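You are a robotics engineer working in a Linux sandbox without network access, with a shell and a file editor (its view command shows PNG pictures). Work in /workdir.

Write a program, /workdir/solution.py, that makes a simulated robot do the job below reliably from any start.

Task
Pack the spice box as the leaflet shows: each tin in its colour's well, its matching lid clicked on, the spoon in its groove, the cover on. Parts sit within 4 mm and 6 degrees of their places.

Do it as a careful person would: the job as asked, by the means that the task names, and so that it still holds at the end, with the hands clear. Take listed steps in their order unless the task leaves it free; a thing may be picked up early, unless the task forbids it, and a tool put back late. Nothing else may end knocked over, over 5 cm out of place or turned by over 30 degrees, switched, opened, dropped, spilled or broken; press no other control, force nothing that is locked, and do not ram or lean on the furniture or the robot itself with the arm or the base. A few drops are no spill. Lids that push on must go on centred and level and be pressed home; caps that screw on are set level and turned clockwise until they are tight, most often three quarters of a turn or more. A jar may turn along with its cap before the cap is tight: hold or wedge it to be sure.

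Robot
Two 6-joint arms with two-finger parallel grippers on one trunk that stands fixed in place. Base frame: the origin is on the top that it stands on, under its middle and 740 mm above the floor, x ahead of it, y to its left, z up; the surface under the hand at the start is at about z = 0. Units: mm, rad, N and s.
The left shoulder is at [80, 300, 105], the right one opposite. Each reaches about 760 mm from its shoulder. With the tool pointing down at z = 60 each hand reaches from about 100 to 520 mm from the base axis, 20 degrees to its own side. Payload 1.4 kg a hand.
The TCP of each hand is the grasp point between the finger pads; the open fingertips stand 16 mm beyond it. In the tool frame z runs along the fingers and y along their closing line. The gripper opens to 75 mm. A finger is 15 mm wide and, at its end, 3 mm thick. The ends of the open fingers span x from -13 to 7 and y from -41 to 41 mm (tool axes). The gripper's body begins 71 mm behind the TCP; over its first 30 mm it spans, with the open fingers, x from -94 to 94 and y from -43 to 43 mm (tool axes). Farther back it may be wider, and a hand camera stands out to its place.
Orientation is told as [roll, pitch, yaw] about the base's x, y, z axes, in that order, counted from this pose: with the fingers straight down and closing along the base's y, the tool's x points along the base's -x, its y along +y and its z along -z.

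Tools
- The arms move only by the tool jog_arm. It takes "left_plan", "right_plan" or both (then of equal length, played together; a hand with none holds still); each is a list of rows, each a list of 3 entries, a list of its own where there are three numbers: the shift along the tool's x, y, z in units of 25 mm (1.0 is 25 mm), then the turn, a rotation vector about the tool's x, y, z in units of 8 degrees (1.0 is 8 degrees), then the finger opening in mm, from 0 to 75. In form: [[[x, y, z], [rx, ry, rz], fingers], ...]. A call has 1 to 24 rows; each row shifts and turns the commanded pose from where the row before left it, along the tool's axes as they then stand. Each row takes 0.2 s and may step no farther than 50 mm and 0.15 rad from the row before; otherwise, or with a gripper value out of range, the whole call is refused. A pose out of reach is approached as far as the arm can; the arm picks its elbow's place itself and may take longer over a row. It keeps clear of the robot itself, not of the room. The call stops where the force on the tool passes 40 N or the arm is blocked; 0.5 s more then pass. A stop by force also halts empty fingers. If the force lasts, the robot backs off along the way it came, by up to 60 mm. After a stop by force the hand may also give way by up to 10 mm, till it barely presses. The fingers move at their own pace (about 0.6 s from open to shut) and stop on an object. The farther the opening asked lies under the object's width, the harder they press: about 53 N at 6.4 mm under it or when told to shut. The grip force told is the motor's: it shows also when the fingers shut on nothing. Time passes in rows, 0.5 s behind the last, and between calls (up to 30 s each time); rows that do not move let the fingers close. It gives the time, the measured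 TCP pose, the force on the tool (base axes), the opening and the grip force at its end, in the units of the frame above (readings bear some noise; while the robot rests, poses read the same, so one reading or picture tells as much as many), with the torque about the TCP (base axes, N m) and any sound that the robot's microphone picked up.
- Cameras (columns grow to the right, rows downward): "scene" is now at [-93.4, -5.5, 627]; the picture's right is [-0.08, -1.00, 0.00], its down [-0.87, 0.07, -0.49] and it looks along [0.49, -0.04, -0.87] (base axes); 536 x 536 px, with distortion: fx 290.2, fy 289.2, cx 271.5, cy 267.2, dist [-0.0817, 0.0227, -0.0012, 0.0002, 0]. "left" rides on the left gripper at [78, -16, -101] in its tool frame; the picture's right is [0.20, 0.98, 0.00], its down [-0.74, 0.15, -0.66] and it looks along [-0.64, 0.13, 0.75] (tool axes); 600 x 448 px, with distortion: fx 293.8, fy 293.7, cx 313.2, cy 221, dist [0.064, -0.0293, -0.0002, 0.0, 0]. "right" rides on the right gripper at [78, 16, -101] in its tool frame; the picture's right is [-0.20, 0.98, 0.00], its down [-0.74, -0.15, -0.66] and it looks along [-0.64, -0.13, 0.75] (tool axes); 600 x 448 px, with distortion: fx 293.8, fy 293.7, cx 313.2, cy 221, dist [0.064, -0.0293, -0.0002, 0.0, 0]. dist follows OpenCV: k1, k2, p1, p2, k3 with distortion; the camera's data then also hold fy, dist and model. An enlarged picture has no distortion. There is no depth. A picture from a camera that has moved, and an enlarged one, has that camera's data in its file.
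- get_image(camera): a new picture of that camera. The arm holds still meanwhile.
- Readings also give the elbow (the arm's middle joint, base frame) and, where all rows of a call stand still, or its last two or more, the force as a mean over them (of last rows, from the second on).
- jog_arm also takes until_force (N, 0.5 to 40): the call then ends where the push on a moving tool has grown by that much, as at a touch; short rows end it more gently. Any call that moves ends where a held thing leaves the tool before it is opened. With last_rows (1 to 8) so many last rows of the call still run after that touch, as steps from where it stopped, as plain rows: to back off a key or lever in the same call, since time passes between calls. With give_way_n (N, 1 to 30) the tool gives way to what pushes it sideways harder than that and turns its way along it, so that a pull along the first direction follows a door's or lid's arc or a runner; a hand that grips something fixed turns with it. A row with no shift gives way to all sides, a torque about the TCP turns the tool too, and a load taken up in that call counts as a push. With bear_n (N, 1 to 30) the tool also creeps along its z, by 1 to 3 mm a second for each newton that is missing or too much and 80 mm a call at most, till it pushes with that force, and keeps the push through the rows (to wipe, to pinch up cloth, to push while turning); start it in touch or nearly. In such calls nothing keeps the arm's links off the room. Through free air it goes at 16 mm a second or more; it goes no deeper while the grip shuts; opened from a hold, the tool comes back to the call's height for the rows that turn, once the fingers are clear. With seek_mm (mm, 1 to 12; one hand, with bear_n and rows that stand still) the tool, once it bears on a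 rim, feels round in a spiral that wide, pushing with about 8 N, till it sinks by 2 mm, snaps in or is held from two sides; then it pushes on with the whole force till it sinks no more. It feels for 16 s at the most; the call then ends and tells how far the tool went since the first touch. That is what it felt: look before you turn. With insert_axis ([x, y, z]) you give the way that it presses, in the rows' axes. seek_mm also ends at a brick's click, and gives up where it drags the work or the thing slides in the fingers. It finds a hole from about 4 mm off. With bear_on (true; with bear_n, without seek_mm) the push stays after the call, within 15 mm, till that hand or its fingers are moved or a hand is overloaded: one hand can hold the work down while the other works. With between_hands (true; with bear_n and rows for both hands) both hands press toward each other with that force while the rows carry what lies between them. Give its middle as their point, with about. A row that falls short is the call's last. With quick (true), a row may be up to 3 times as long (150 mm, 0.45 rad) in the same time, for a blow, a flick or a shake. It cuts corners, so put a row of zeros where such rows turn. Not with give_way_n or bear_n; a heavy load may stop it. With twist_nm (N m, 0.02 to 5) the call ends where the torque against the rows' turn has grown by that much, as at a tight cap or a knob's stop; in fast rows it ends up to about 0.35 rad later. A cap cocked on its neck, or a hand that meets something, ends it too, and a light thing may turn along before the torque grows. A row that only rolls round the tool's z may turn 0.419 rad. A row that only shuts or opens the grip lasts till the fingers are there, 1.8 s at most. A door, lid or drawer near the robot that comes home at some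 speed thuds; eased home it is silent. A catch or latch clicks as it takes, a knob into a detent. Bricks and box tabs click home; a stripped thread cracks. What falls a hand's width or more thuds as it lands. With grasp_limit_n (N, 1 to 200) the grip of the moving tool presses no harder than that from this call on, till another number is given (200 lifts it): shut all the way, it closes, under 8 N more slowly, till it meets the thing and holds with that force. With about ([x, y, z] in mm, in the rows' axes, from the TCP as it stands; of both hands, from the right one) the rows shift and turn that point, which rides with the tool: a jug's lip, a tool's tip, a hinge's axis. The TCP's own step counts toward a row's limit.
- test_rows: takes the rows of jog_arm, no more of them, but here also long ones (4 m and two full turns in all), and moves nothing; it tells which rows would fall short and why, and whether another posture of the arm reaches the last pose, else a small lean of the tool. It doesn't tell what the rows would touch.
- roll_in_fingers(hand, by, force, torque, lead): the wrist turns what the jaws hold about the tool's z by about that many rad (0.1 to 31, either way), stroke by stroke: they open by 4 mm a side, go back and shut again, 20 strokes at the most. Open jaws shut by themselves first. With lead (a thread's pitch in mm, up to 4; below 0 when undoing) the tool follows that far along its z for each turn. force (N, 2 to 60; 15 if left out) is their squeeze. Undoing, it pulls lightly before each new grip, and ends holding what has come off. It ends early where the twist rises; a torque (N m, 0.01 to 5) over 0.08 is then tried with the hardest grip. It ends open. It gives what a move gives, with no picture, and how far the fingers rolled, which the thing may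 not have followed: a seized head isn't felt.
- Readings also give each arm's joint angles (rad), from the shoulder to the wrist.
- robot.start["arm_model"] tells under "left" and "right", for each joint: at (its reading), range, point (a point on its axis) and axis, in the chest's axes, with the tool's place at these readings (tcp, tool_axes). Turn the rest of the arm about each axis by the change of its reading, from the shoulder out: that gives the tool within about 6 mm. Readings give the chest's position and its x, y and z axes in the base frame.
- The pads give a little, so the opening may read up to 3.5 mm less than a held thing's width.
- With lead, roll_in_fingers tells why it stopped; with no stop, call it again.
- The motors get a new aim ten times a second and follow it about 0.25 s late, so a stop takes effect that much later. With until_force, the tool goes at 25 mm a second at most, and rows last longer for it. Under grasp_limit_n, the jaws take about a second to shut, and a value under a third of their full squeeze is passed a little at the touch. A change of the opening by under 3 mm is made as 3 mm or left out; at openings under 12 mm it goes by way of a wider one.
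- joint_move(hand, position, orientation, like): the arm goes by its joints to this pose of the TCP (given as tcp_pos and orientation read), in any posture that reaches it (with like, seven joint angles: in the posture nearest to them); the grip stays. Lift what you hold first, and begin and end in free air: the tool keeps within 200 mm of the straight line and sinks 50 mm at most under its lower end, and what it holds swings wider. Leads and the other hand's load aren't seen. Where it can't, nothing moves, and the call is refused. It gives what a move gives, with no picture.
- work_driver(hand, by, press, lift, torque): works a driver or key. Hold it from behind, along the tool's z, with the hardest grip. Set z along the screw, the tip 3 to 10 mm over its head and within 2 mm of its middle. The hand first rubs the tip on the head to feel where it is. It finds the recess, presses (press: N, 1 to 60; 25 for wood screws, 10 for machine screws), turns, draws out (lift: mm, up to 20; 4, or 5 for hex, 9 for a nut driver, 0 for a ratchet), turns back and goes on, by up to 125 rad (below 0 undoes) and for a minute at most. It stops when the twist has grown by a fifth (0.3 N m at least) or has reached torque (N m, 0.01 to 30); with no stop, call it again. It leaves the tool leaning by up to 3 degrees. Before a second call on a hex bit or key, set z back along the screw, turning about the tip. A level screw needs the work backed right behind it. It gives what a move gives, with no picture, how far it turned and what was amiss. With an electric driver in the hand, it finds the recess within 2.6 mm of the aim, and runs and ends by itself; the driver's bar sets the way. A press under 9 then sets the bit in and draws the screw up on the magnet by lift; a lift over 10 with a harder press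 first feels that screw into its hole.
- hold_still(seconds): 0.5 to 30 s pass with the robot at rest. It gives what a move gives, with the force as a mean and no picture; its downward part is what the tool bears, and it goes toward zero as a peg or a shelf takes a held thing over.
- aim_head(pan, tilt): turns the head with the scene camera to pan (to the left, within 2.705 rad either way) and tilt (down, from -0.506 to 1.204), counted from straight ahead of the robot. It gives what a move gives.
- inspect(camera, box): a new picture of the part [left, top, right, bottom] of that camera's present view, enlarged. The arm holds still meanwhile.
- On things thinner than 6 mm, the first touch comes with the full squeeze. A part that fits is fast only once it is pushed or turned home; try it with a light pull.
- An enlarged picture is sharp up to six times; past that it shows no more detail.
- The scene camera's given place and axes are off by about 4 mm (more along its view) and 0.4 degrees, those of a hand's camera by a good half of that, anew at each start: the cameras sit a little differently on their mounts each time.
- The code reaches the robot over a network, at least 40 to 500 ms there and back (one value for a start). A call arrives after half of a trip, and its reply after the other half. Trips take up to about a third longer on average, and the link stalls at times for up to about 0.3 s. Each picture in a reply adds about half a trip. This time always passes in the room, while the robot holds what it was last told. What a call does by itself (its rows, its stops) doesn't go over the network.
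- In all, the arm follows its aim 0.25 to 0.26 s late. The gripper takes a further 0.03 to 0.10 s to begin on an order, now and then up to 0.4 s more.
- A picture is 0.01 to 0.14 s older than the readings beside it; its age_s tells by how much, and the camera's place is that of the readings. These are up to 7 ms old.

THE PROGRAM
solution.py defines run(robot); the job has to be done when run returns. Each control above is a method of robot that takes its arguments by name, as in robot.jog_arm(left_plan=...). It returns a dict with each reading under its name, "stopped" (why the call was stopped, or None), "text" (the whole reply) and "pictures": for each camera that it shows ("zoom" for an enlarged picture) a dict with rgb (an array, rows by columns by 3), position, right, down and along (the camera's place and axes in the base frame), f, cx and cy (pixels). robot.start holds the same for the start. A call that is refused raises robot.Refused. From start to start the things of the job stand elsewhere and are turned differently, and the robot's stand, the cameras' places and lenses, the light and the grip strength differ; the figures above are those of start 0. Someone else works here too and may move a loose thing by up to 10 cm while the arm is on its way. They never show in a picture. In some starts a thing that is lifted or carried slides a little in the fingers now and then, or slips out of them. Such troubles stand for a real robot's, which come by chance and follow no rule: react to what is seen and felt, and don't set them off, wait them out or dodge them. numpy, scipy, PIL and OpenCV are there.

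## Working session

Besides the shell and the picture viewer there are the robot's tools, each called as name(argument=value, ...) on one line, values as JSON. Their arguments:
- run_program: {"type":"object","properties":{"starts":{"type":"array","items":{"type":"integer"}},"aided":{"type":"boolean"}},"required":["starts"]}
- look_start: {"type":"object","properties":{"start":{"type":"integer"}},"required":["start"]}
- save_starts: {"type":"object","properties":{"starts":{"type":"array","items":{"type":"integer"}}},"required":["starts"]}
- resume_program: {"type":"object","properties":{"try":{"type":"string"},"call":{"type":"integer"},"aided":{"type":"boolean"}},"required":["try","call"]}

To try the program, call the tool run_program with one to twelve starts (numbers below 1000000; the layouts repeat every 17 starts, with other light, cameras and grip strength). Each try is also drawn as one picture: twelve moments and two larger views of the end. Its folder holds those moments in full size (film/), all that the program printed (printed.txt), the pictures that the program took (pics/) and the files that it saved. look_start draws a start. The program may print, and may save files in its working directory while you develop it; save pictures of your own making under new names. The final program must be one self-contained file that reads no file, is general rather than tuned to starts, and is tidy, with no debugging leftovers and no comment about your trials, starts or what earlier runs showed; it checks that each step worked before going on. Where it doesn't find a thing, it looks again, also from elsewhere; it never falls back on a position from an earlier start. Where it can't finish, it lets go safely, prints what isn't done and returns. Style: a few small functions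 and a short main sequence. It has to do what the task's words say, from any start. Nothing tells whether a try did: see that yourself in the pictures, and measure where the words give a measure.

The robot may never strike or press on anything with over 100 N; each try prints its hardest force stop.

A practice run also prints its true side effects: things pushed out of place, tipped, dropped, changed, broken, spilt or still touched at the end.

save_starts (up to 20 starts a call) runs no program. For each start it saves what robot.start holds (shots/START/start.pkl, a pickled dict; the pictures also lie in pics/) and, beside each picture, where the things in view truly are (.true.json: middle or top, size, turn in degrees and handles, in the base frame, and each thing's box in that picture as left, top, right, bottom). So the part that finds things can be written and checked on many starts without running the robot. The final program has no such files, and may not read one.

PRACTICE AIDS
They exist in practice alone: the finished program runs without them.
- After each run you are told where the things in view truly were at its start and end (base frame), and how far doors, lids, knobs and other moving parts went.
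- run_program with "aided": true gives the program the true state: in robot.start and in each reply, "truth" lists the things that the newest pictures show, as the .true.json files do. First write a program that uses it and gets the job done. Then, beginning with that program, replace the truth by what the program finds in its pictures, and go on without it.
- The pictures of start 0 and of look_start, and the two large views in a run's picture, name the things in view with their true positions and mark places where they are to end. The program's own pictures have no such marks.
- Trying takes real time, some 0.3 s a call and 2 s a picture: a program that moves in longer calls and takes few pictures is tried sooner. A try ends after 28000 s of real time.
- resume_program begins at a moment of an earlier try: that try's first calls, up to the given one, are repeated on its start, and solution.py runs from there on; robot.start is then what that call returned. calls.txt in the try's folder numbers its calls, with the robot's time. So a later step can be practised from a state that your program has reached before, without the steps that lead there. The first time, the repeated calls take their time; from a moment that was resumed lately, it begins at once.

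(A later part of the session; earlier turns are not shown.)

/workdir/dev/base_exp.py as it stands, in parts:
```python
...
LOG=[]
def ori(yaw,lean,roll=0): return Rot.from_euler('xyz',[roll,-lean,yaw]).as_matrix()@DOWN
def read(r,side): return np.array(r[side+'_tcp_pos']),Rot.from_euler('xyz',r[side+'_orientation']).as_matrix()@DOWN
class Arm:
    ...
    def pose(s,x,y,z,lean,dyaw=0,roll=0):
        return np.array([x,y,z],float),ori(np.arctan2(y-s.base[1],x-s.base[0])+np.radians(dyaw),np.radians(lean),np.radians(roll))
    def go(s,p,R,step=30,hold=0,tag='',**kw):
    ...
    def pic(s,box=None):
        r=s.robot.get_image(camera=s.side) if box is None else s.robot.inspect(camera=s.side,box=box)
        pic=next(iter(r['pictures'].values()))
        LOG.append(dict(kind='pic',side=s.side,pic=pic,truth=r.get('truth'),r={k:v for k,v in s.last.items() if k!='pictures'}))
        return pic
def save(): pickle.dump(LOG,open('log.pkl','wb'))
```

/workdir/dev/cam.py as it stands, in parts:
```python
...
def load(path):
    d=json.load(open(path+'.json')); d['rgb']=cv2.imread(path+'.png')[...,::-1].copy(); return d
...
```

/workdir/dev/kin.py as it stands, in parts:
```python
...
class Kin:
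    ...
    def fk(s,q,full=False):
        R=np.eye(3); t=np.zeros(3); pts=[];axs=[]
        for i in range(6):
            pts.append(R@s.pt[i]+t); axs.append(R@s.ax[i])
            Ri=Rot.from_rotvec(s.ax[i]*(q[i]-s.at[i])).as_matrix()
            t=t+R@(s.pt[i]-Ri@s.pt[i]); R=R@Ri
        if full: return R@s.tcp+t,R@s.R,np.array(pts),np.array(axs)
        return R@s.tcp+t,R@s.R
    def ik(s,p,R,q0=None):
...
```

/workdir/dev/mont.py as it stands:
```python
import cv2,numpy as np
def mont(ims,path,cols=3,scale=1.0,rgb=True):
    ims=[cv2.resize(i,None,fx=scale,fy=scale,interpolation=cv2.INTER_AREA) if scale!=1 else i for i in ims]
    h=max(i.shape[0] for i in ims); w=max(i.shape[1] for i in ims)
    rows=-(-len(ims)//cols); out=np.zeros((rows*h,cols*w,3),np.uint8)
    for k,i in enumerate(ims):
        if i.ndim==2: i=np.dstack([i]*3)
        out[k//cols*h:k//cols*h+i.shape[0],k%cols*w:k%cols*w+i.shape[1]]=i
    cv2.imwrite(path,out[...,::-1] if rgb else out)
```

```bash
cd /workdir; cat > dev/an2.py <<'E'
import sys; sys.path.insert(0,'/workdir/dev')
from kin import *
np.set_printoptions(suppress=True,linewidth=200,precision=2)
def run(run,st,back,flex):
    s=pickle.load(open(f'/workdir/shots/{st}/start.pkl','rb'))
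    K={a:Kin(s['arm_model'][a],np.array(s['chest position'])) for a in('left','right')}
    D=[d for d in pickle.load(open(f'/workdir/tmp/true_{run}_{st}.pkl','rb')) if d['n']>190]
    for d in D: d['qm']=K[d['side']].ik(d['pm'],d['Rm'])[0]
    def res(x,show=False):
        out=[]
        Rb=Rot.from_rotvec([0,0,x[2]]).as_matrix(); cb=np.array([400,110,0])
        for d in D:
            o=3 if d['side']=='left' else 19; k=K[d['side']]
            p,R,pts,axs=k.fk(d['qm'],True)
            tau=np.cross(p-pts,[0,0,-1]); tau=(tau*axs).sum(1)/400
            dq=x[o:o+6].copy()
            if flex: dq[1:4]+=x[o+12:o+15]*tau[1:4]
            p,R=k.fk(d['qm']+dq)
            cam=np.array([78,0,-101.])
            Rm=Rot.from_rotvec(x[o+9:o+12]).as_matrix()
            p=p+R@(cam+x[o+6:o+9]-Rm@cam); R=R@Rm
            pt=Rb@(d['pt']-cb)+cb+[x[0],x[1],0]; Rt=Rb@d['Rt']
            e=np.r_[(p-pt)/0.5,np.degrees(Rot.from_matrix(R@Rt.T).as_rotvec())/0.15]; out.append(e)
            if show: print(d['side'][0],e[:3]*.5,e[3:]*.15)
        pri=np.r_[.5,.5,.008,np.tile(np.r_[[.04]*6,[2]*3,[.005]*3,[.02]*3,1],2)]
        return np.r_[np.concatenate(out),x/pri]
    x=least_squares(res,np.zeros(35),x_scale='jac').x
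    e=res(x)[:6*len(D)].reshape(-1,6)
    print(st,'flex',flex,'rms',np.sqrt((e**2).mean(0))*[.5,.5,.5,.15,.15,.15])
    for o in(3,19): print('   dq',np.degrees(x[o:o+6]),'cam',x[o+6:o+9],np.degrees(x[o+9:o+12]),'flex',np.degrees(x[o+12:o+15]))
    return x,res
for st in (14,0,8):
    for flex in (0,1): x,res=run('003',st,0,flex)
res(x,True)
E
python3 dev/an2.py
```

```text
14 flex 0 rms [0.67 0.74 0.33 0.12 0.09 0.15]
   dq [ 0.12  0.61 -0.51  0.46  0.79 -1.19] cam [ 0.34  0.45 -2.59] [ 0.06  0.22 -0.  ] flex [-0.  0.  0.]
   dq [-0.11  0.96 -0.58  1.43  0.69  0.65] cam [ 1.45 -0.29 -2.74] [ 0.   -0.16  0.02] flex [0. 0. 0.]
14 flex 1 rms [0.6  0.75 0.31 0.11 0.1  0.15]
   dq [ 0.12  0.77 -1.18  0.72  0.79 -1.19] cam [ 0.56  0.4  -1.52] [0.05 0.23 0.  ] flex [-0.12  0.54  0.62]
   dq [-0.11  0.86 -0.98  1.51  0.69  0.64] cam [ 1.36 -0.38 -1.67] [ 0.   -0.11  0.03] flex [-0.01  0.45  0.41]
0 flex 0 rms [0.74 0.88 0.5  0.14 0.1  0.17]
   dq [ 0.51  0.45 -0.23  0.25  1.86  1.07] cam [ 3.7  -1.44 -4.58] [-0.1   0.14  0.05] flex [-0.  0.  0.]
   dq [-1.17  1.6  -1.17  4.12  0.12 -0.54] cam [-1.38 -2.8  -3.95] [-0.07 -0.06  0.11] flex [0. 0. 0.]
0 flex 1 rms [0.7  0.9  0.41 0.15 0.08 0.17]
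   dq [ 0.49  0.33 -0.4   0.36  1.86  1.09] cam [ 3.69 -1.5  -3.89] [-0.12  0.18  0.05] flex [0.09 0.09 0.67]
   dq [-1.15  1.74 -2.39  4.37  0.12 -0.56] cam [-1.38 -2.98 -2.03] [-0.07  0.03  0.12] flex [-0.26  1.31  0.32]
8 flex 0 rms [0.91 1.33 0.85 0.14 0.13 0.2 ]
   dq [-0.77  1.48 -0.83  3.02  1.58 -0.43] cam [-4.76 -2.89  1.95] [-0.06  0.78  0.13] flex [-0. -0. -0.]
   dq [-0.36  1.92 -1.03  2.57  0.93  0.36] cam [ 0.91  0.34 -1.53] [ 0.02 -0.06 -0.01] flex [0. 0. 0.]
8 flex 1 rms [0.79 1.37 0.55 0.15 0.18 0.2 ]
   dq [-0.76  2.83 -3.36  3.7   1.58 -0.51] cam [-3.71 -2.91  3.92] [-0.05  0.69  0.14] flex [-1.07  2.32 -0.4 ]
   dq [-0.45  1.44 -1.11  2.53  0.93  0.37] cam [ 0.27  0.48 -0.48] [ 0.02  0.02 -0.02] flex [0.22 0.33 0.33]
l [-0.01  0.76  0.13] [ 0.03  0.14 -0.07]
l [-0.43 -0.69 -0.52] [-0.08 -0.04 -0.13]
l [-1.65 -1.46 -0.16] [-0.19  0.14 -0.26]
l [-0.08 -0.7  -0.52] [-0.21 -0.18 -0.04]
l [0.34 0.79 0.28] [ 0.04 -0.01  0.3 ]
l [-0.65 -0.25 -0.21] [-0.14 -0.22 -0.06]
l [1.24 0.79 0.18] [-0.29  0.11  0.2 ]
l [-1.32 -0.74 -0.12] [-0.07 -0.36 -0.22]
l [-0.51 -1.11 -0.58] [0.04 0.08 0.2 ]
l [ 0.42  1.04 -0.42] [-0.3  -0.18 -0.02]
l [ 0.02 -0.46 -0.19] [-0.08 -0.14 -0.05]
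l [-0.08 -1.22  1.52] [ 0.06  0.08 -0.04]
l [-0.41 -1.07 -0.03] [ 0.18 -0.04  0.02]
l [ 0.79  1.4  -0.6 ] [-0.06 -0.01  0.21]
l [-1.17  4.58  1.19] [0.29 0.55 0.18]
r [ 0.15 -1.35  0.23] [-0.2  -0.03  0.28]
r [-0.29  0.39 -0.32] [0.04 0.1  0.16]
r [ 0.97 -0.8  -0.36] [-0.    0.1  -0.32]
r [-1.47  1.38 -0.45] [0.08 0.02 0.17]
r [ 0.58 -0.65  0.41] [ 0.03 -0.01 -0.41]
r [-0.34  0.84  0.49] [0.17 0.03 0.15]
```

```bash
cd /workdir
cat dev/base_exp.py > solution.py; cat >> solution.py <<'E'
def proj(p,X):
    Y=np.array([p['right'],p['down'],p['along']])@(X-p['position']); return Y[:2]/Y[2]*p['f']+[p['cx'],p['cy']],p['f']/Y[2]
def scene(robot,X,half,A):
    p=robot.start['pictures']['scene']; u,s=proj(p,np.array(X,float)); h=half*s
    r=robot.inspect(camera='scene',box=[int(u[0]-h),int(u[1]-h),int(u[0]+h),int(u[1]+h)])
    LOG.append(dict(kind='scene',side=A.side,pic=r['pictures']['zoom'],r={k:v for k,v in A.last.items() if k!='pictures'}))
def run(robot):
    import sys,io; sys.stdout=open('out.txt','w')
    L=Arm(robot,'left'); R=Arm(robot,'right')
    # finger shape
    for yaw in (-30,60):
        R.go(np.array([250,-330,140.]),ori(np.radians(yaw),0)); scene(robot,R.p+[0,0,50],120,R); scene(robot,R.p+[0,0,10],60,R)
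    R.grip=0; R.go(R.p,R.R,hold=5); scene(robot,R.p+[0,0,10],60,R); R.grip=75
    R.go(*R.pose(200,-300,140,5)); R.go(np.array([220,-120,120.]),ori(np.radians(60),np.radians(50)))
    L.go(*L.pose(330,200,150,10)); L.pic()
    L.go(np.array([230,30,120.]),ori(np.radians(-30),0))
    R.pic(); R.pic([200,60,450,280])
    L.go(np.array([230,30,120.]),ori(np.radians(-120),0))
    R.pic(); R.pic([200,60,450,280])
    R.go(*R.pose(250,-300,140,10))
    # lids, tins, box from close
    for a in [(230,190,70,20),(230,190,45,20),(260,100,70,20),(310,130,70,20),(270,270,90,20),(550,170,80,25),(500,280,80,20)]:
        L.go(L.p*[1,1,0]+[0,0,110],L.R); p,Rr=L.pose(*a); L.go(p*[1,1,0]+[0,0,110],Rr); L.go(p,Rr); L.pic(); L.pic([160,0,460,224])
    L.go(L.p*[1,1,0]+[0,0,110],L.R)
    for a in [(380,-240,130,20),(300,-240,100,20)]:
        R.go(*R.pose(*a)); R.pic(); R.pic([160,0,460,224])
    save()
E
```

```text
(no output)
```

run_program(starts=[2])

```text
start 2: the program ran to its end; ended at 63 s after 61 calls; force stops 0; side effects: none; picture: runs/004_start2/film.png
truly, at the start (base frame, mm): spice box middle [398.0, 111.0, 14.0], turned -98.0 degrees; yellow turmeric tin middle [360.0, 285.0, 20.0], turned -77.0 degrees; black pepper tin middle [368.0, -381.0, 20.0], turned -101.0 degrees; red chilli tin middle [432.0, 368.0, 20.0], turned -98.0 degrees; green fennel tin middle [236.0, 277.0, 20.0], turned -86.0 degrees; white salt tin middle [441.0, -389.0, 20.0], turned -84.0 degrees; brown cumin tin middle [353.0, 367.0, 20.0], turned -100.0 degrees; orange sambar tin middle [185.0, -344.0, 20.0], turned -62.0 degrees; purple mustard tin middle [430.0, 274.0, 20.0], turned -96.0 degrees; blue dal tin middle [273.0, 395.0, 20.0], turned -111.0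 degrees; spice spoon middle [587.0, 166.0, 10.0], turned -86.0 degrees; spice box cover middle [400.0, -232.0, 40.0], turned -89.0 degrees; yellow tin lid middle [211.0, 206.0, 12.0], turned -14.0 degrees; black tin lid middle [434.0, -85.0, 12.0], turned -1.0 degrees; red tin lid middle [496.0, 281.0, 12.0], turned 2.0 degrees; white tin lid middle [514.0, 388.0, 12.0], turned -4.0 degrees
truly, at the end (base frame, mm): spice box middle [398.0, 111.0, 14.0], turned -98.0 degrees; black pepper tin middle [368.0, -381.0, 20.0], turned -101.0 degrees; red chilli tin middle [432.0, 368.0, 20.0], turned -98.0 degrees; white salt tin middle [441.0, -389.0, 20.0], turned -84.0 degrees; orange sambar tin middle [185.0, -344.0, 20.0], turned -62.0 degrees; purple mustard tin middle [430.0, 274.0, 20.0], turned -96.0 degrees; blue dal tin middle [273.0, 395.0, 20.0], turned -111.0 degrees; spice spoon middle [587.0, 166.0, 10.0], turned -86.0 degrees; spice box cover middle [400.0, -232.0, 40.0], turned -89.0 degrees; black tin lid middle [434.0, -85.0, 12.0], turned -1.0 degrees; red tin lid middle [496.0, 281.0, 12.0], turned 2.0 degrees; green tin lid middle [201.0, -140.0, 12.0], turned -2.0 degrees; white tin lid middle [514.0, 388.0, 12.0], turned -4.0 degrees; brown tin lid middle [601.0, -378.0, 12.0], turned 11.0 degrees; orange tin lid middle [592.0, 391.0, 12.0], turned 17.0 degrees; purple tin lid middle [642.0, 189.0, 12.0], turned -2.0 degrees
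```

```bash
cd /workdir; grep -n reach runs/004_start2/out.txt | cut -c1-300; python3 -c "
import pickle,sys
sys.path.insert(0,'dev')
from mont import mont
A=pickle.load(open('runs/004_start2/log.pkl','rb'))
S=[l for l in A if l['kind']=='scene']
L=[l for l in A if l['kind']=='pic']
print(len(L))
mont([l['pic']['rgb'] for l in S+L[1:5]],'tmp/a.png',3,0.85)
mont([L[i]['pic']['rgb'] for i in (6,7,8,12,14,16,18,20,22)],'tmp/b.png',3,0.9)
"
```

```text
23
```

View /workdir/tmp/a.png

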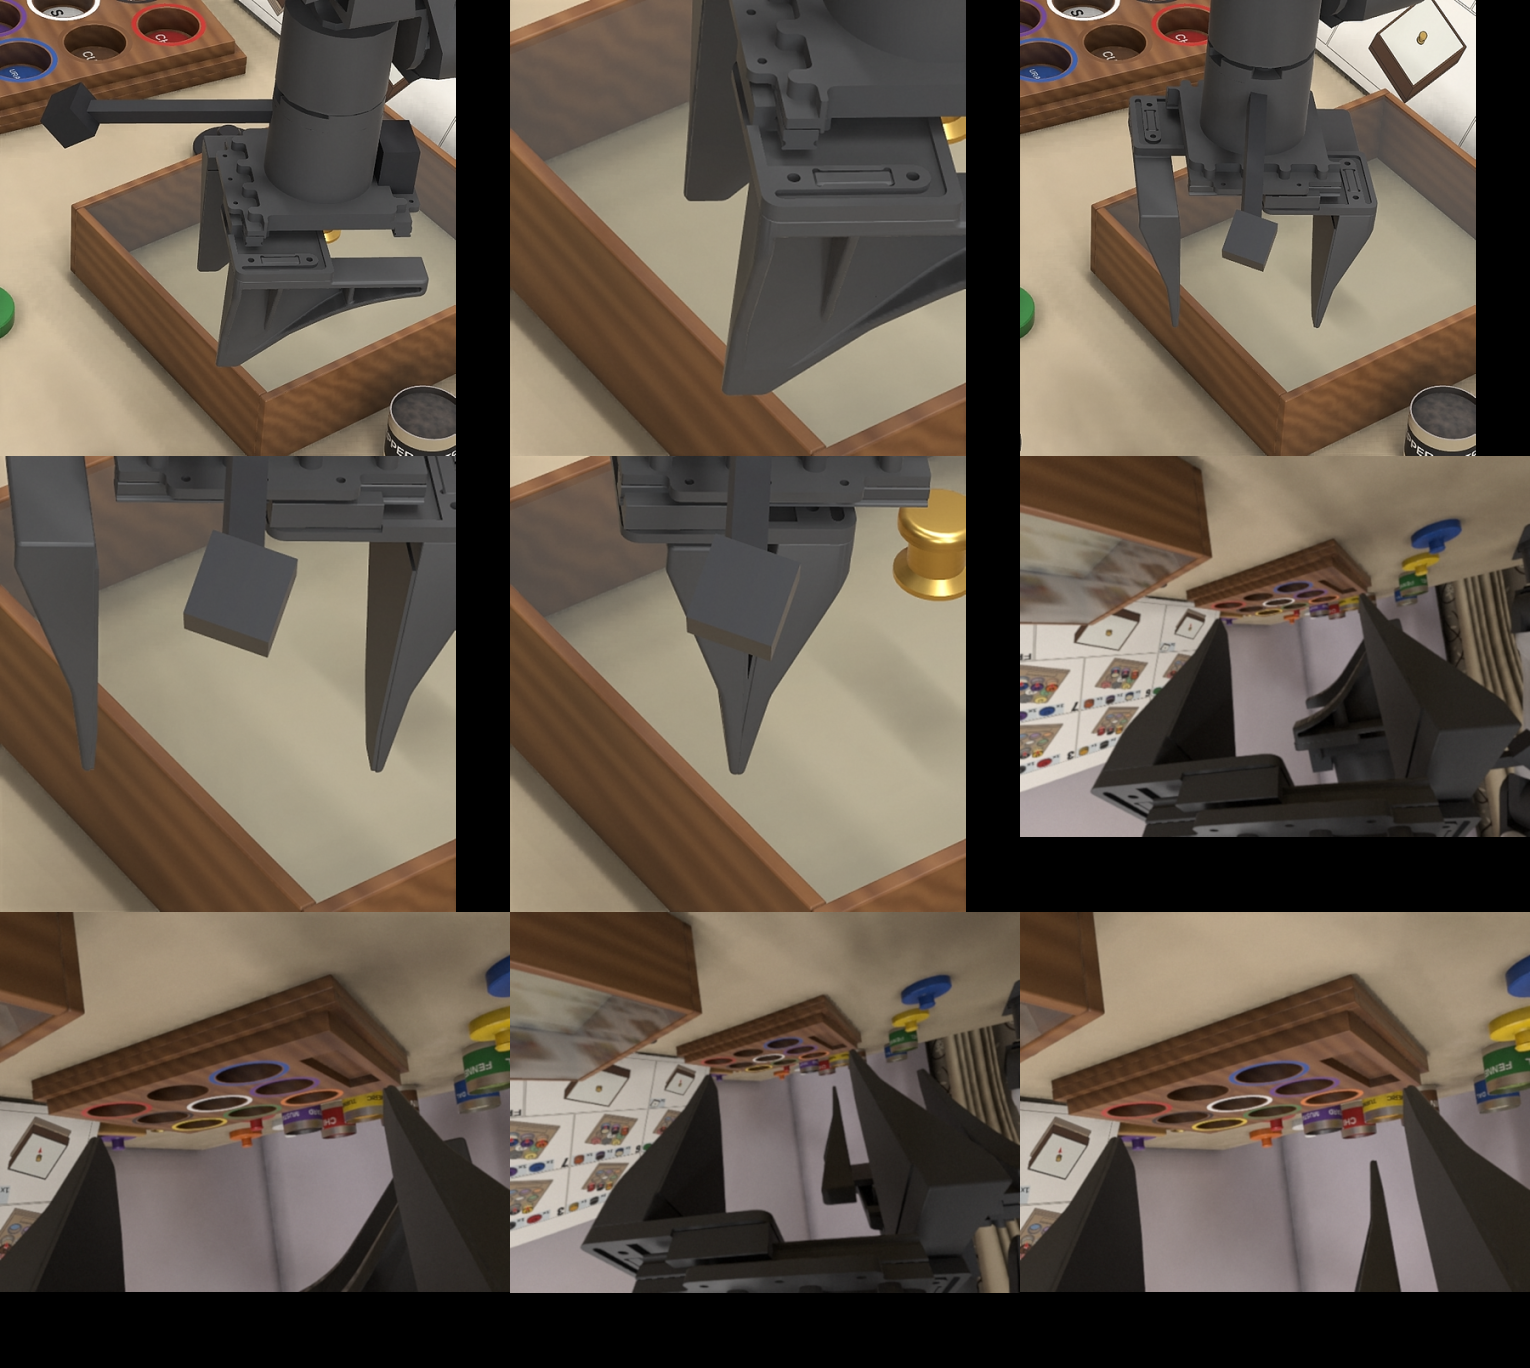

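View /workdir/tmp/b.png

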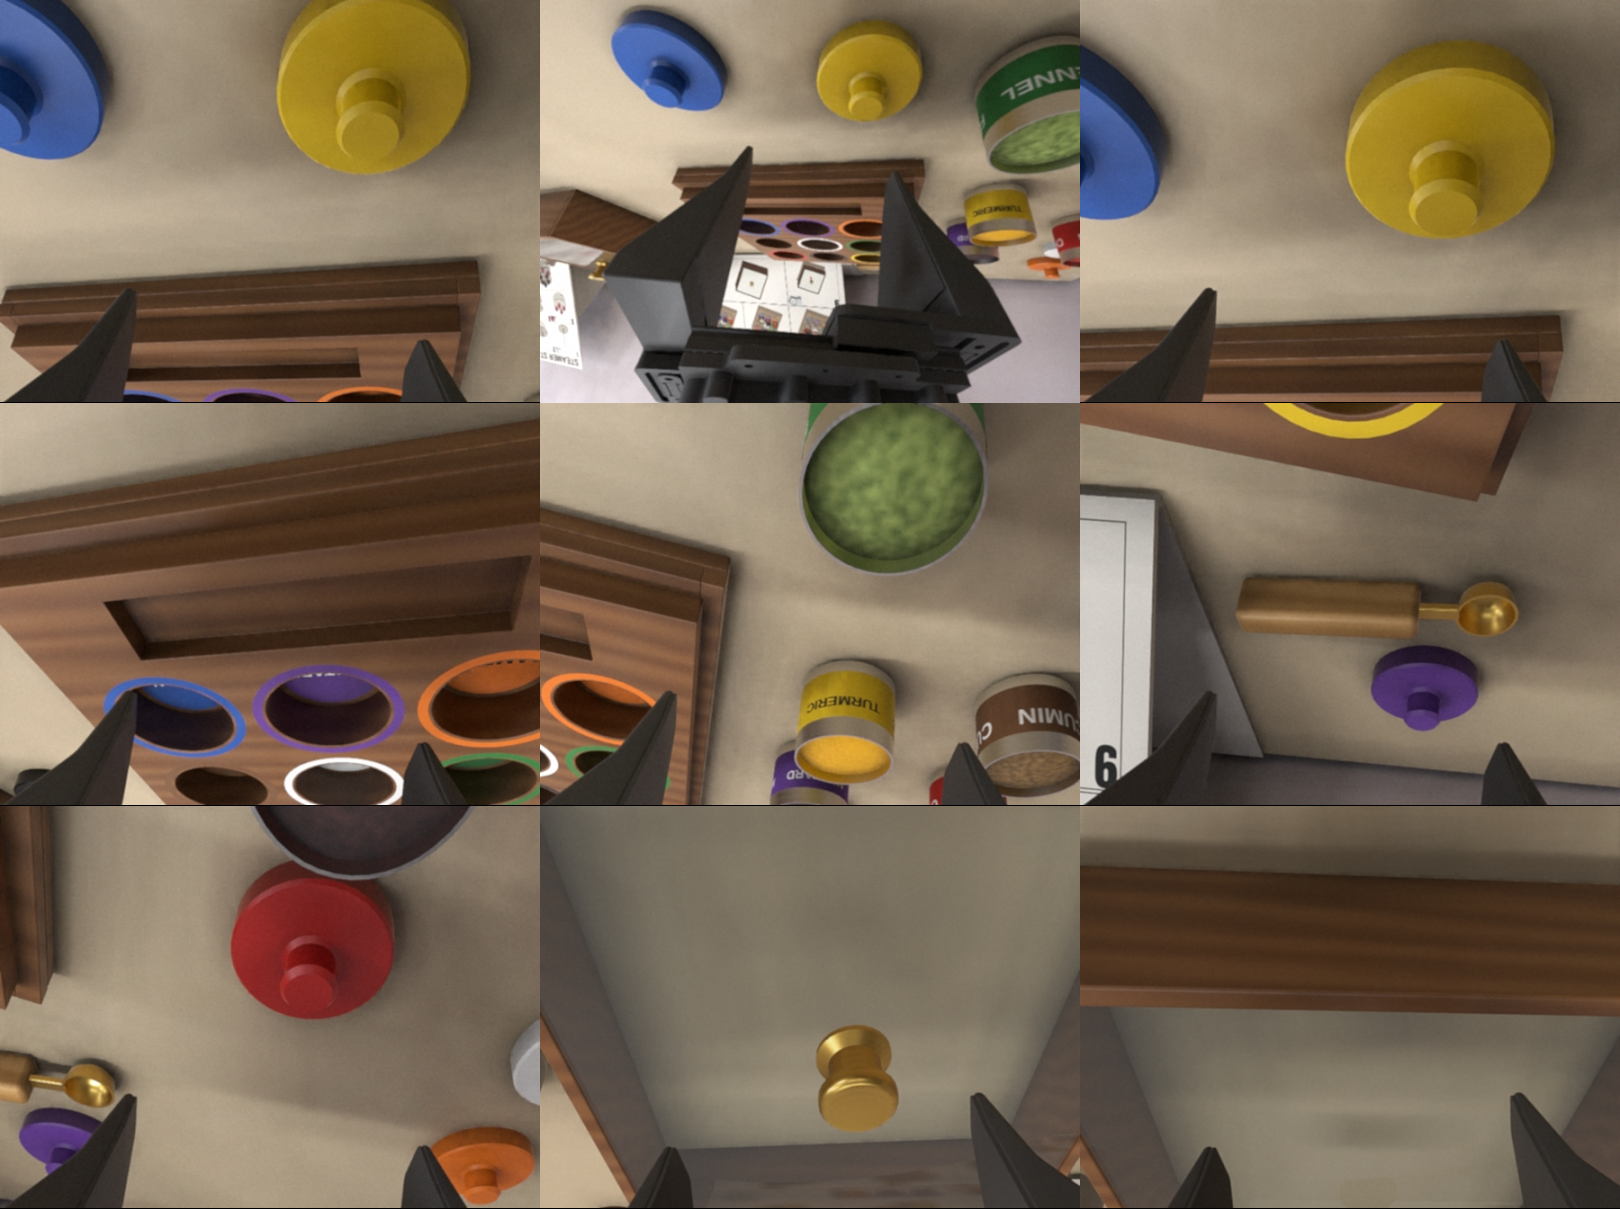

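```bash
cd /workdir
python3 -c "
import pickle,sys
sys.path.insert(0,'dev')
from mont import mont
S=[pickle.load(open(f'shots/{i}/start.pkl','rb'))['pictures'] for i in range(17)]
mont([s['left']['rgb'][:340,60:560] for s in S]+[S[i]['right']['rgb'][:340,0:500] for i in (1,3,5,7,9,12,15)],'tmp/a.png',6,0.54)
"
```

```text
(no output)
```

View /workdir/tmp/a.png

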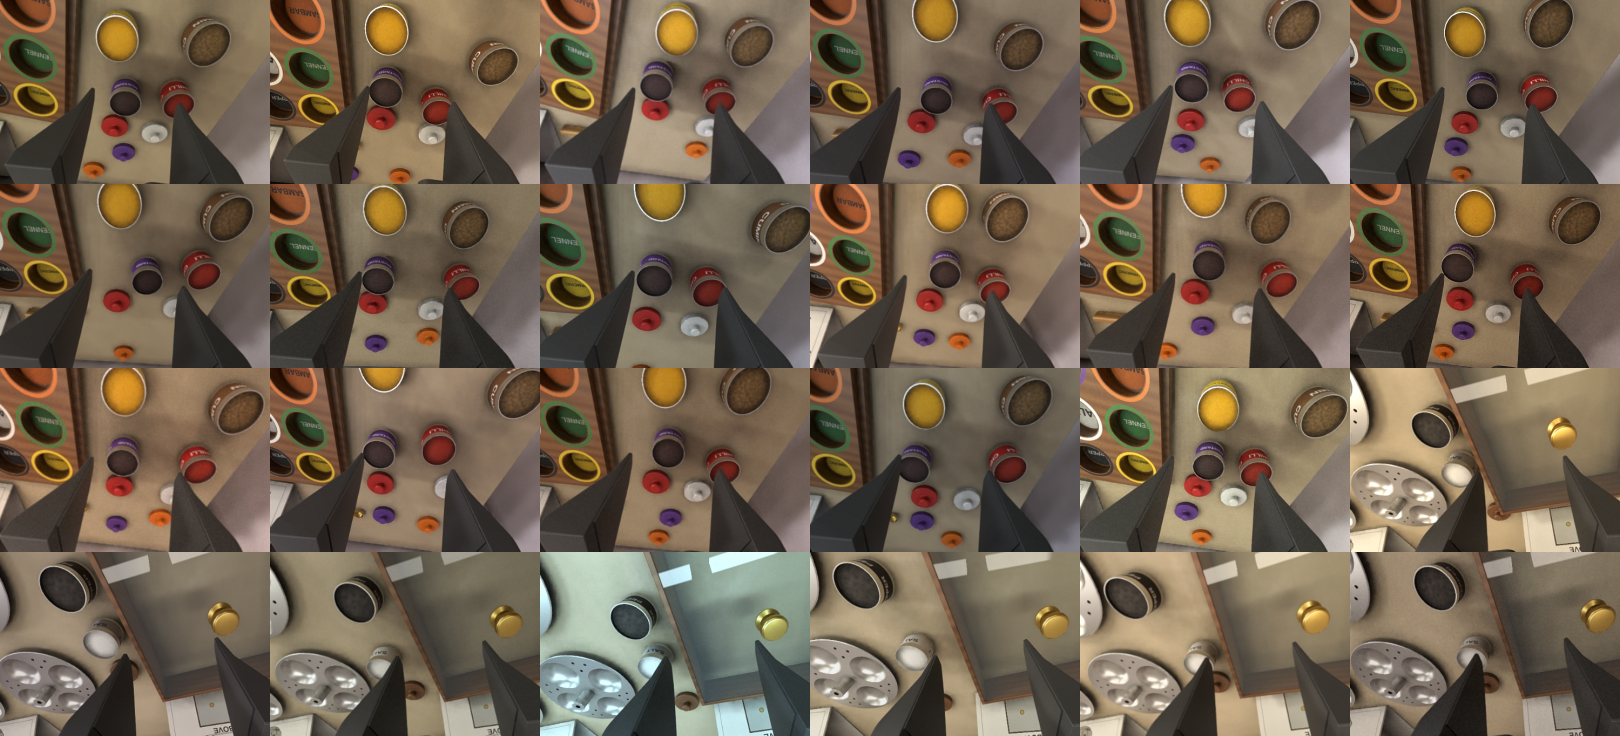

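```bash
cd /workdir; cat dev/base_exp.py > solution.py; sed -n '/^J=/,/^def ori/p' dev/kin.py | grep -v '^def ori' >> solution.py; cat >> solution.py <<'E'
DB=np.array([4.5,12,12,9,7,9])*1e-3
def run(robot):
    import sys,io; sys.stdout=open('out.txt','w'); t0=time.time()
    L=Arm(robot,'left'); k=Kin(robot.start['arm_model']['left'],np.array(robot.start['chest position']))
    rng=np.random.default_rng(0); res=[]
    def play(qs):
        rows=[]
        for q in qs:
            p,R=k.fk(q); rows.append([(L.R.T@(p-L.p)/25).tolist(),(np.degrees(Rot.from_matrix(L.R.T@R).as_rotvec())/8).tolist(),75]); L.p,L.R=p,R
        r=robot.jog_arm(left_plan=rows); return k.ik(*read(r,'left'),qs[-1])[0],r
    for base in [(470,60,95,20),(350,170,95,20)]:
      for mode in ['A','B1','B2','B3','B4']:
        L.go(*L.pose(*base)); p0,R0=L.p.copy(),L.R.copy(); qc=k.ik(p0,R0)[0]; q=k.ik(*read(L.last,'left'),qc)[0]; bias=np.zeros(6)
        for i in range(7):
            pt=p0+rng.normal(0,2,3)-[0,0,8*(i%3)]; qt=k.ik(pt,R0,qc)[0]; errs=[]
            for it in range(3 if mode=='A' else 1):
                if mode=='A':
                    d=qt-q; lead=qc-q; s=np.sign(d)
                    new=qt+s*np.maximum(0.7*DB,s*lead)
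                    qc=np.where(np.abs(d)>0.0007,new,qc); q,r=play([qc])
                else:
                    qc=qt-bias
                    if mode=='B1': A=np.linspace(2.5,0.6,16); seq=[qc+(-1)**j*a*DB for j,a in enumerate(A)]
                    if mode=='B2': A=np.linspace(1.6,0.5,10); seq=[qc+(-1)**j*a*DB for j,a in enumerate(A) for _ in (0,1)]
                    if mode=='B3': A=np.linspace(3.5,0.6,8); seq=[qc+(-1)**j*a*DB for j,a in enumerate(A)]
                    if mode=='B4': A=np.linspace(1.8,0.6,16); seq=[qc+(-1)**j*a*DB for j,a in enumerate(A)]
                    q,r=play(seq+[qc]); bias=q-qc if i==0 else .5*bias+.5*(q-qc)
                errs.append(np.r_[read(r,'left')[0]-pt,(q-qt)*1000])
            res.append((base,mode,i,errs))
    r=robot.joint_move(hand='left',position=[350,170,110],orientation=[0,-0.35,-0.42]); print(r['text'])
    r=robot.joint_move(hand='left',position=[350,170,112],orientation=[0,-0.35,-0.42]); print(r['text'])
    print('real',time.time()-t0)
    pickle.dump(res,open('res.pkl','wb'))
E
```

```text
(no output)
```

run_program(starts=[5])

```text
start 5: the program crashed; ended at 30 s after 24 calls; force stops 0; side effects: none; picture: runs/005_start5/film.png
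truly, at the start (base frame, mm): spice box middle [397.0, 111.0, 14.0], turned -87.0 degrees; yellow turmeric tin middle [368.0, 263.0, 20.0], turned -96.0 degrees; black pepper tin middle [352.0, -380.0, 20.0], turned -91.0 degrees; red chilli tin middle [425.0, 376.0, 20.0], turned -83.0 degrees; green fennel tin middle [197.0, 245.0, 20.0], turned -119.0 degrees; white salt tin middle [447.0, -399.0, 20.0], turned -92.0 degrees; brown cumin tin middle [339.0, 347.0, 20.0], turned -98.0 degrees; purple mustard tin middle [438.0, 295.0, 20.0], turned -68.0 degrees; blue dal tin middle [205.0, 350.0, 20.0], turned -99.0 degrees; spice spoon middle [586.0, 177.0, 10.0], turned -57.0 degrees; spice box cover middle [403.0, -224.0, 40.0], turned -86.0 degrees; yellow tin lid middle [208.0, 171.0, 12.0], turned 0.0 degrees; black tin lid middle [433.0, -47.0, 12.0], turned -18.0 degrees; red tin lid middle [521.0, 278.0, 12.0], turned 5.0 degrees; green tin lid middle [168.0, -97.0, 12.0], turned -11.0 degrees; white tin lid middle [511.0, 370.0, 12.0], turned 11.0 degrees
truly, at the end (base frame, mm): spice box middle [397.0, 111.0, 14.0], turned -87.0 degrees; yellow turmeric tin middle [368.0, 263.0, 20.0], turned -96.0 degrees; black pepper tin middle [352.0, -380.0, 20.0], turned -91.0 degrees; red chilli tin middle [425.0, 376.0, 20.0], turned -83.0 degrees; green fennel tin middle [197.0, 245.0, 20.0], turned -119.0 degrees; white salt tin middle [447.0, -399.0, 20.0], turned -92.0 degrees; brown cumin tin middle [339.0, 347.0, 20.0], turned -98.0 degrees; purple mustard tin middle [438.0, 295.0, 20.0], turned -68.0 degrees; spice spoon middle [586.0, 177.0, 10.0], turned -57.0 degrees; spice box cover middle [403.0, -224.0, 40.0], turned -86.0 degrees; yellow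 tin lid middle [208.0, 171.0, 12.0], turned 0.0 degrees; black tin lid middle [433.0, -47.0, 12.0], turned -18.0 degrees; red tin lid middle [521.0, 278.0, 12.0], turned 5.0 degrees; green tin lid middle [168.0, -97.0, 12.0], turned -11.0 degrees; white tin lid middle [511.0, 370.0, 12.0], turned 11.0 degrees; brown tin lid middle [537.0, -386.0, 12.0], turned 3.0 degrees
Traceback (most recent call last):
  File "solution.py", line 82, in run
    q,r=play(seq+[qc]); bias=q-qc if i==0 else .5*bias+.5*(q-qc)
        ~~~~^^^^^^^^^^
  File "solution.py", line 65, in play
    r=robot.jog_arm(left_plan=rows); return k.ik(*read(r,'left'),qs[-1])[0],r
Refused: row 2 steps farther than a row can; nothing moved
```

```bash
cd /workdir; grep -E "^t:|real|left_tcp" runs/005_start5/out.txt; tail -3 runs/005_start5/calls.txt; python3 -c "
import pickle,numpy as np
np.set_printoptions(suppress=True,linewidth=200,precision=1)
R=pickle.load(open('runs/005_start5/res.pkl','rb'))
for b in sorted({r[0] for r in R}):
  for m in ['A','B1','B2','B3','B4']:
    E=np.array([r[3] for r in R if r[0]==b and r[1]==m and r[2]>0])
    for it in range(E.shape[1]): print(b,m,it,'rms',np.sqrt((E[:,it]**2).mean(0)),'max',np.abs(E[:,it,:3]).max(0))
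"
```

```text
21 26.2 s jog_arm
22 27.6 s jog_arm
23 28.8 s jog_armTraceback (most recent call last):
  File "<string>", line 4, in <module>
    R=pickle.load(open('runs/005_start5/res.pkl','rb'))
                  ~~~~^^^^^^^^^^^^^^^^^^^^^^^^^^^^^^^^
FileNotFoundError: [Errno 2] No such file or directory: 'runs/005_start5/res.pkl'
```

```bash
cd /workdir; sed -i 's/(-1)\*\*j\*a\*DB/(-1)**j*a*DB*SG/g; s/^DB=.*/DB=np.array([4.5,12,12,9,7,9])*1e-3; SG=np.array([1,1,-1,1,1,1])/' solution.py
```

```text
(no output)
```

run_program(starts=[5])

```text
start 5: the program ran to its end; ended at 299 s after 110 calls; force stops 0; side effects: none; picture: runs/006_start5/film.png
truly, at the start (base frame, mm): spice box middle [397.0, 111.0, 14.0], turned -87.0 degrees; yellow turmeric tin middle [368.0, 263.0, 20.0], turned -96.0 degrees; black pepper tin middle [352.0, -380.0, 20.0], turned -91.0 degrees; red chilli tin middle [425.0, 376.0, 20.0], turned -83.0 degrees; green fennel tin middle [197.0, 245.0, 20.0], turned -119.0 degrees; white salt tin middle [447.0, -399.0, 20.0], turned -92.0 degrees; brown cumin tin middle [339.0, 347.0, 20.0], turned -98.0 degrees; purple mustard tin middle [438.0, 295.0, 20.0], turned -68.0 degrees; blue dal tin middle [205.0, 350.0, 20.0], turned -99.0 degrees; spice spoon middle [586.0, 177.0, 10.0], turned -57.0 degrees; spice box cover middle [403.0, -224.0, 40.0], turned -86.0 degrees; yellow tin lid middle [208.0, 171.0, 12.0], turned 0.0 degrees; black tin lid middle [433.0, -47.0, 12.0], turned -18.0 degrees; red tin lid middle [521.0, 278.0, 12.0], turned 5.0 degrees; green tin lid middle [168.0, -97.0, 12.0], turned -11.0 degrees; white tin lid middle [511.0, 370.0, 12.0], turned 11.0 degrees
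truly, at the end (base frame, mm): spice box middle [397.0, 111.0, 14.0], turned -87.0 degrees; yellow turmeric tin middle [368.0, 263.0, 20.0], turned -96.0 degrees; black pepper tin middle [352.0, -380.0, 20.0], turned -91.0 degrees; red chilli tin middle [425.0, 376.0, 20.0], turned -83.0 degrees; green fennel tin middle [197.0, 245.0, 20.0], turned -119.0 degrees; white salt tin middle [447.0, -399.0, 20.0], turned -92.0 degrees; brown cumin tin middle [339.0, 347.0, 20.0], turned -98.0 degrees; purple mustard tin middle [438.0, 295.0, 20.0], turned -68.0 degrees; blue dal tin middle [205.0, 350.0, 20.0], turned -99.0 degrees; spice spoon middle [586.0, 177.0, 10.0], turned -57.0 degrees; spice box cover middle [403.0, -224.0, 40.0], turned -86.0 degrees; yellow tin lid middle [208.0, 171.0, 12.0], turned 0.0 degrees; black tin lid middle [433.0, -47.0, 12.0], turned -18.0 degrees; red tin lid middle [521.0, 278.0, 12.0], turned 5.0 degrees; green tin lid middle [168.0, -97.0, 12.0], turned -11.0 degrees; white tin lid middle [511.0, 370.0, 12.0], turned 11.0 degrees
```

```bash
cd /workdir; grep -E "^t:|real|left_tcp" runs/006_start5/out.txt; tail -3 runs/006_start5/calls.txt; python3 -c "
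import pickle,numpy as np
np.set_printoptions(suppress=True,linewidth=200,precision=1)
R=pickle.load(open('runs/006_start5/res.pkl','rb'))
for b in sorted({r[0] for r in R}):
  for m in ['A','B1','B2','B3','B4']:
    E=np.array([r[3] for r in R if r[0]==b and r[1]==m and r[2]>0])
    for it in range(E.shape[1]): print(b,m,it,'rms',np.sqrt((E[:,it]**2).mean(0)),'max',np.abs(E[:,it,:3]).max(0))
"
```

```text
t: 297.9
left_tcp_pos: [348.7, 169.2, 106.8]
t: 299.0
left_tcp_pos: [348.6, 169.3, 108.6]
real 210.4980025291443
108 296.7 s jog_arm
109 297.9 s joint_move
110 299.0 s joint_move
(350, 170, 95, 20) A 0 rms [0.9 0.6 1.5 2.4 2.7 3.9 5.3 3.7 3. ] max [1.4 0.9 2.7]
(350, 170, 95, 20) A 1 rms [0.8 0.5 1.1 2.5 2.7 2.5 3.7 2.7 2.3] max [1.1 0.8 2.2]
(350, 170, 95, 20) A 2 rms [0.7 0.6 1.  2.1 3.1 1.6 2.2 1.4 2.9] max [0.9 1.  1.6]
(350, 170, 95, 20) B1 0 rms [0.5 0.6 0.6 1.4 2.1 3.1 2.3 0.6 1.2] max [0.8 0.9 1. ]
(350, 170, 95, 20) B2 0 rms [0.7 0.5 0.4 2.1 2.1 1.9 1.9 2.5 2.1] max [0.9 0.9 0.6]
(350, 170, 95, 20) B3 0 rms [0.5 0.5 0.6 1.4 1.9 2.5 3.1 2.3 2. ] max [0.9 0.8 1.1]
(350, 170, 95, 20) B4 0 rms [0.6 0.7 1.1 2.7 3.6 1.9 1.  1.3 1.7] max [0.9 1.1 1.8]
(470, 60, 95, 20) A 0 rms [0.9 1.1 2.4 2.3 5.9 9.8 7.  2.5 2.1] max [1.6 1.7 4.1]
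(470, 60, 95, 20) A 1 rms [0.9 1.1 2.7 2.4 3.8 6.  5.2 1.3 1.6] max [1.7 2.4 3.5]
(470, 60, 95, 20) A 2 rms [1.1 0.8 1.8 1.7 2.5 6.2 4.  3.3 1.4] max [2.3 1.8 3.6]
(470, 60, 95, 20) B1 0 rms [0.6 0.5 1.  1.2 2.1 2.6 1.9 2.  2.4] max [1.1 0.7 1.5]
(470, 60, 95, 20) B2 0 rms [0.8 0.6 0.7 1.4 2.1 3.3 3.1 2.2 1.8] max [1.2 0.8 1. ]
(470, 60, 95, 20) B3 0 rms [0.6 0.9 1.5 2.  3.4 4.9 3.8 0.8 1. ] max [1.3 1.6 2.4]
(470, 60, 95, 20) B4 0 rms [0.7 0.7 1.3 1.4 2.9 2.9 3.  1.6 1.9] max [1.3 1.3 2.1]
```

```bash
cd /workdir
cat > dev/core.py <<'E'
import numpy as np
import cv2
from scipy.optimize import least_squares

UP = np.array([0.0, 0.0, 1.0])


def turn(vector):
    return cv2.Rodrigues(np.asarray(vector, float))[0]


def turn_of(rotation):
    return cv2.Rodrigues(np.ascontiguousarray(rotation[:3, :3]))[0].ravel()


def frame(position=(0, 0, 0), rotation=np.eye(3)):
    pose = np.eye(4)
    pose[:3, :3], pose[:3, 3] = rotation, position
    return pose


def carry(pose, points):
    return np.asarray(points, float) @ pose[:3, :3].T + pose[:3, 3]


def unit(v):
    return v / (np.linalg.norm(v, axis=-1, keepdims=True) + 1e-9)


inv = np.linalg.inv


def sample(image, uv):
    flat = np.float32(uv).reshape(-1, 2)
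    padded = np.resize(flat, (len(flat) // 1000 + 1, 1000, 2))
    values = cv2.remap(image, padded, None, cv2.INTER_LINEAR).reshape(-1, *image.shape[2:])
    return values[:len(flat)].reshape(*uv.shape[:-1], *image.shape[2:])


def arc(radius, z, angles, centre=(0, 0)):
    c, s = np.cos(angles), np.sin(angles)
    return np.c_[centre[0] + radius * c, centre[1] + radius * s, z + 0 * c, -s, c, 0 * c]


def line(a, b, count):
    a, b = np.array(a, float), np.array(b, float)
    return np.c_[a + np.outer((np.arange(count) + 0.5) / count, b - a), np.tile(unit(b - a), (count, 1))]
E
cat > tmp/g.py <<'E'
import sys; sys.path.insert(0,'/workdir/dev')
from core import *; from cam import Cam; from mont import mont
import pickle
L=[l for l in pickle.load(open('/workdir/runs/004_start2/log.pkl','rb')) if l['kind']=='pic']
def crop(i,b,k): return cv2.resize(L[i]['pic']['rgb'][b[1]:b[3],b[0]:b[2]],None,fx=k,fy=k,interpolation=cv2.INTER_CUBIC)
mont([crop(8,(280,30,550,280),3),crop(14,(260,265,420,440),4.3)],'/workdir/tmp/a.png',2)
print(L[8]['pic']['f'],L[14]['pic']['f'])
E
python3 tmp/g.py
```

```text
596.1 596.1
```

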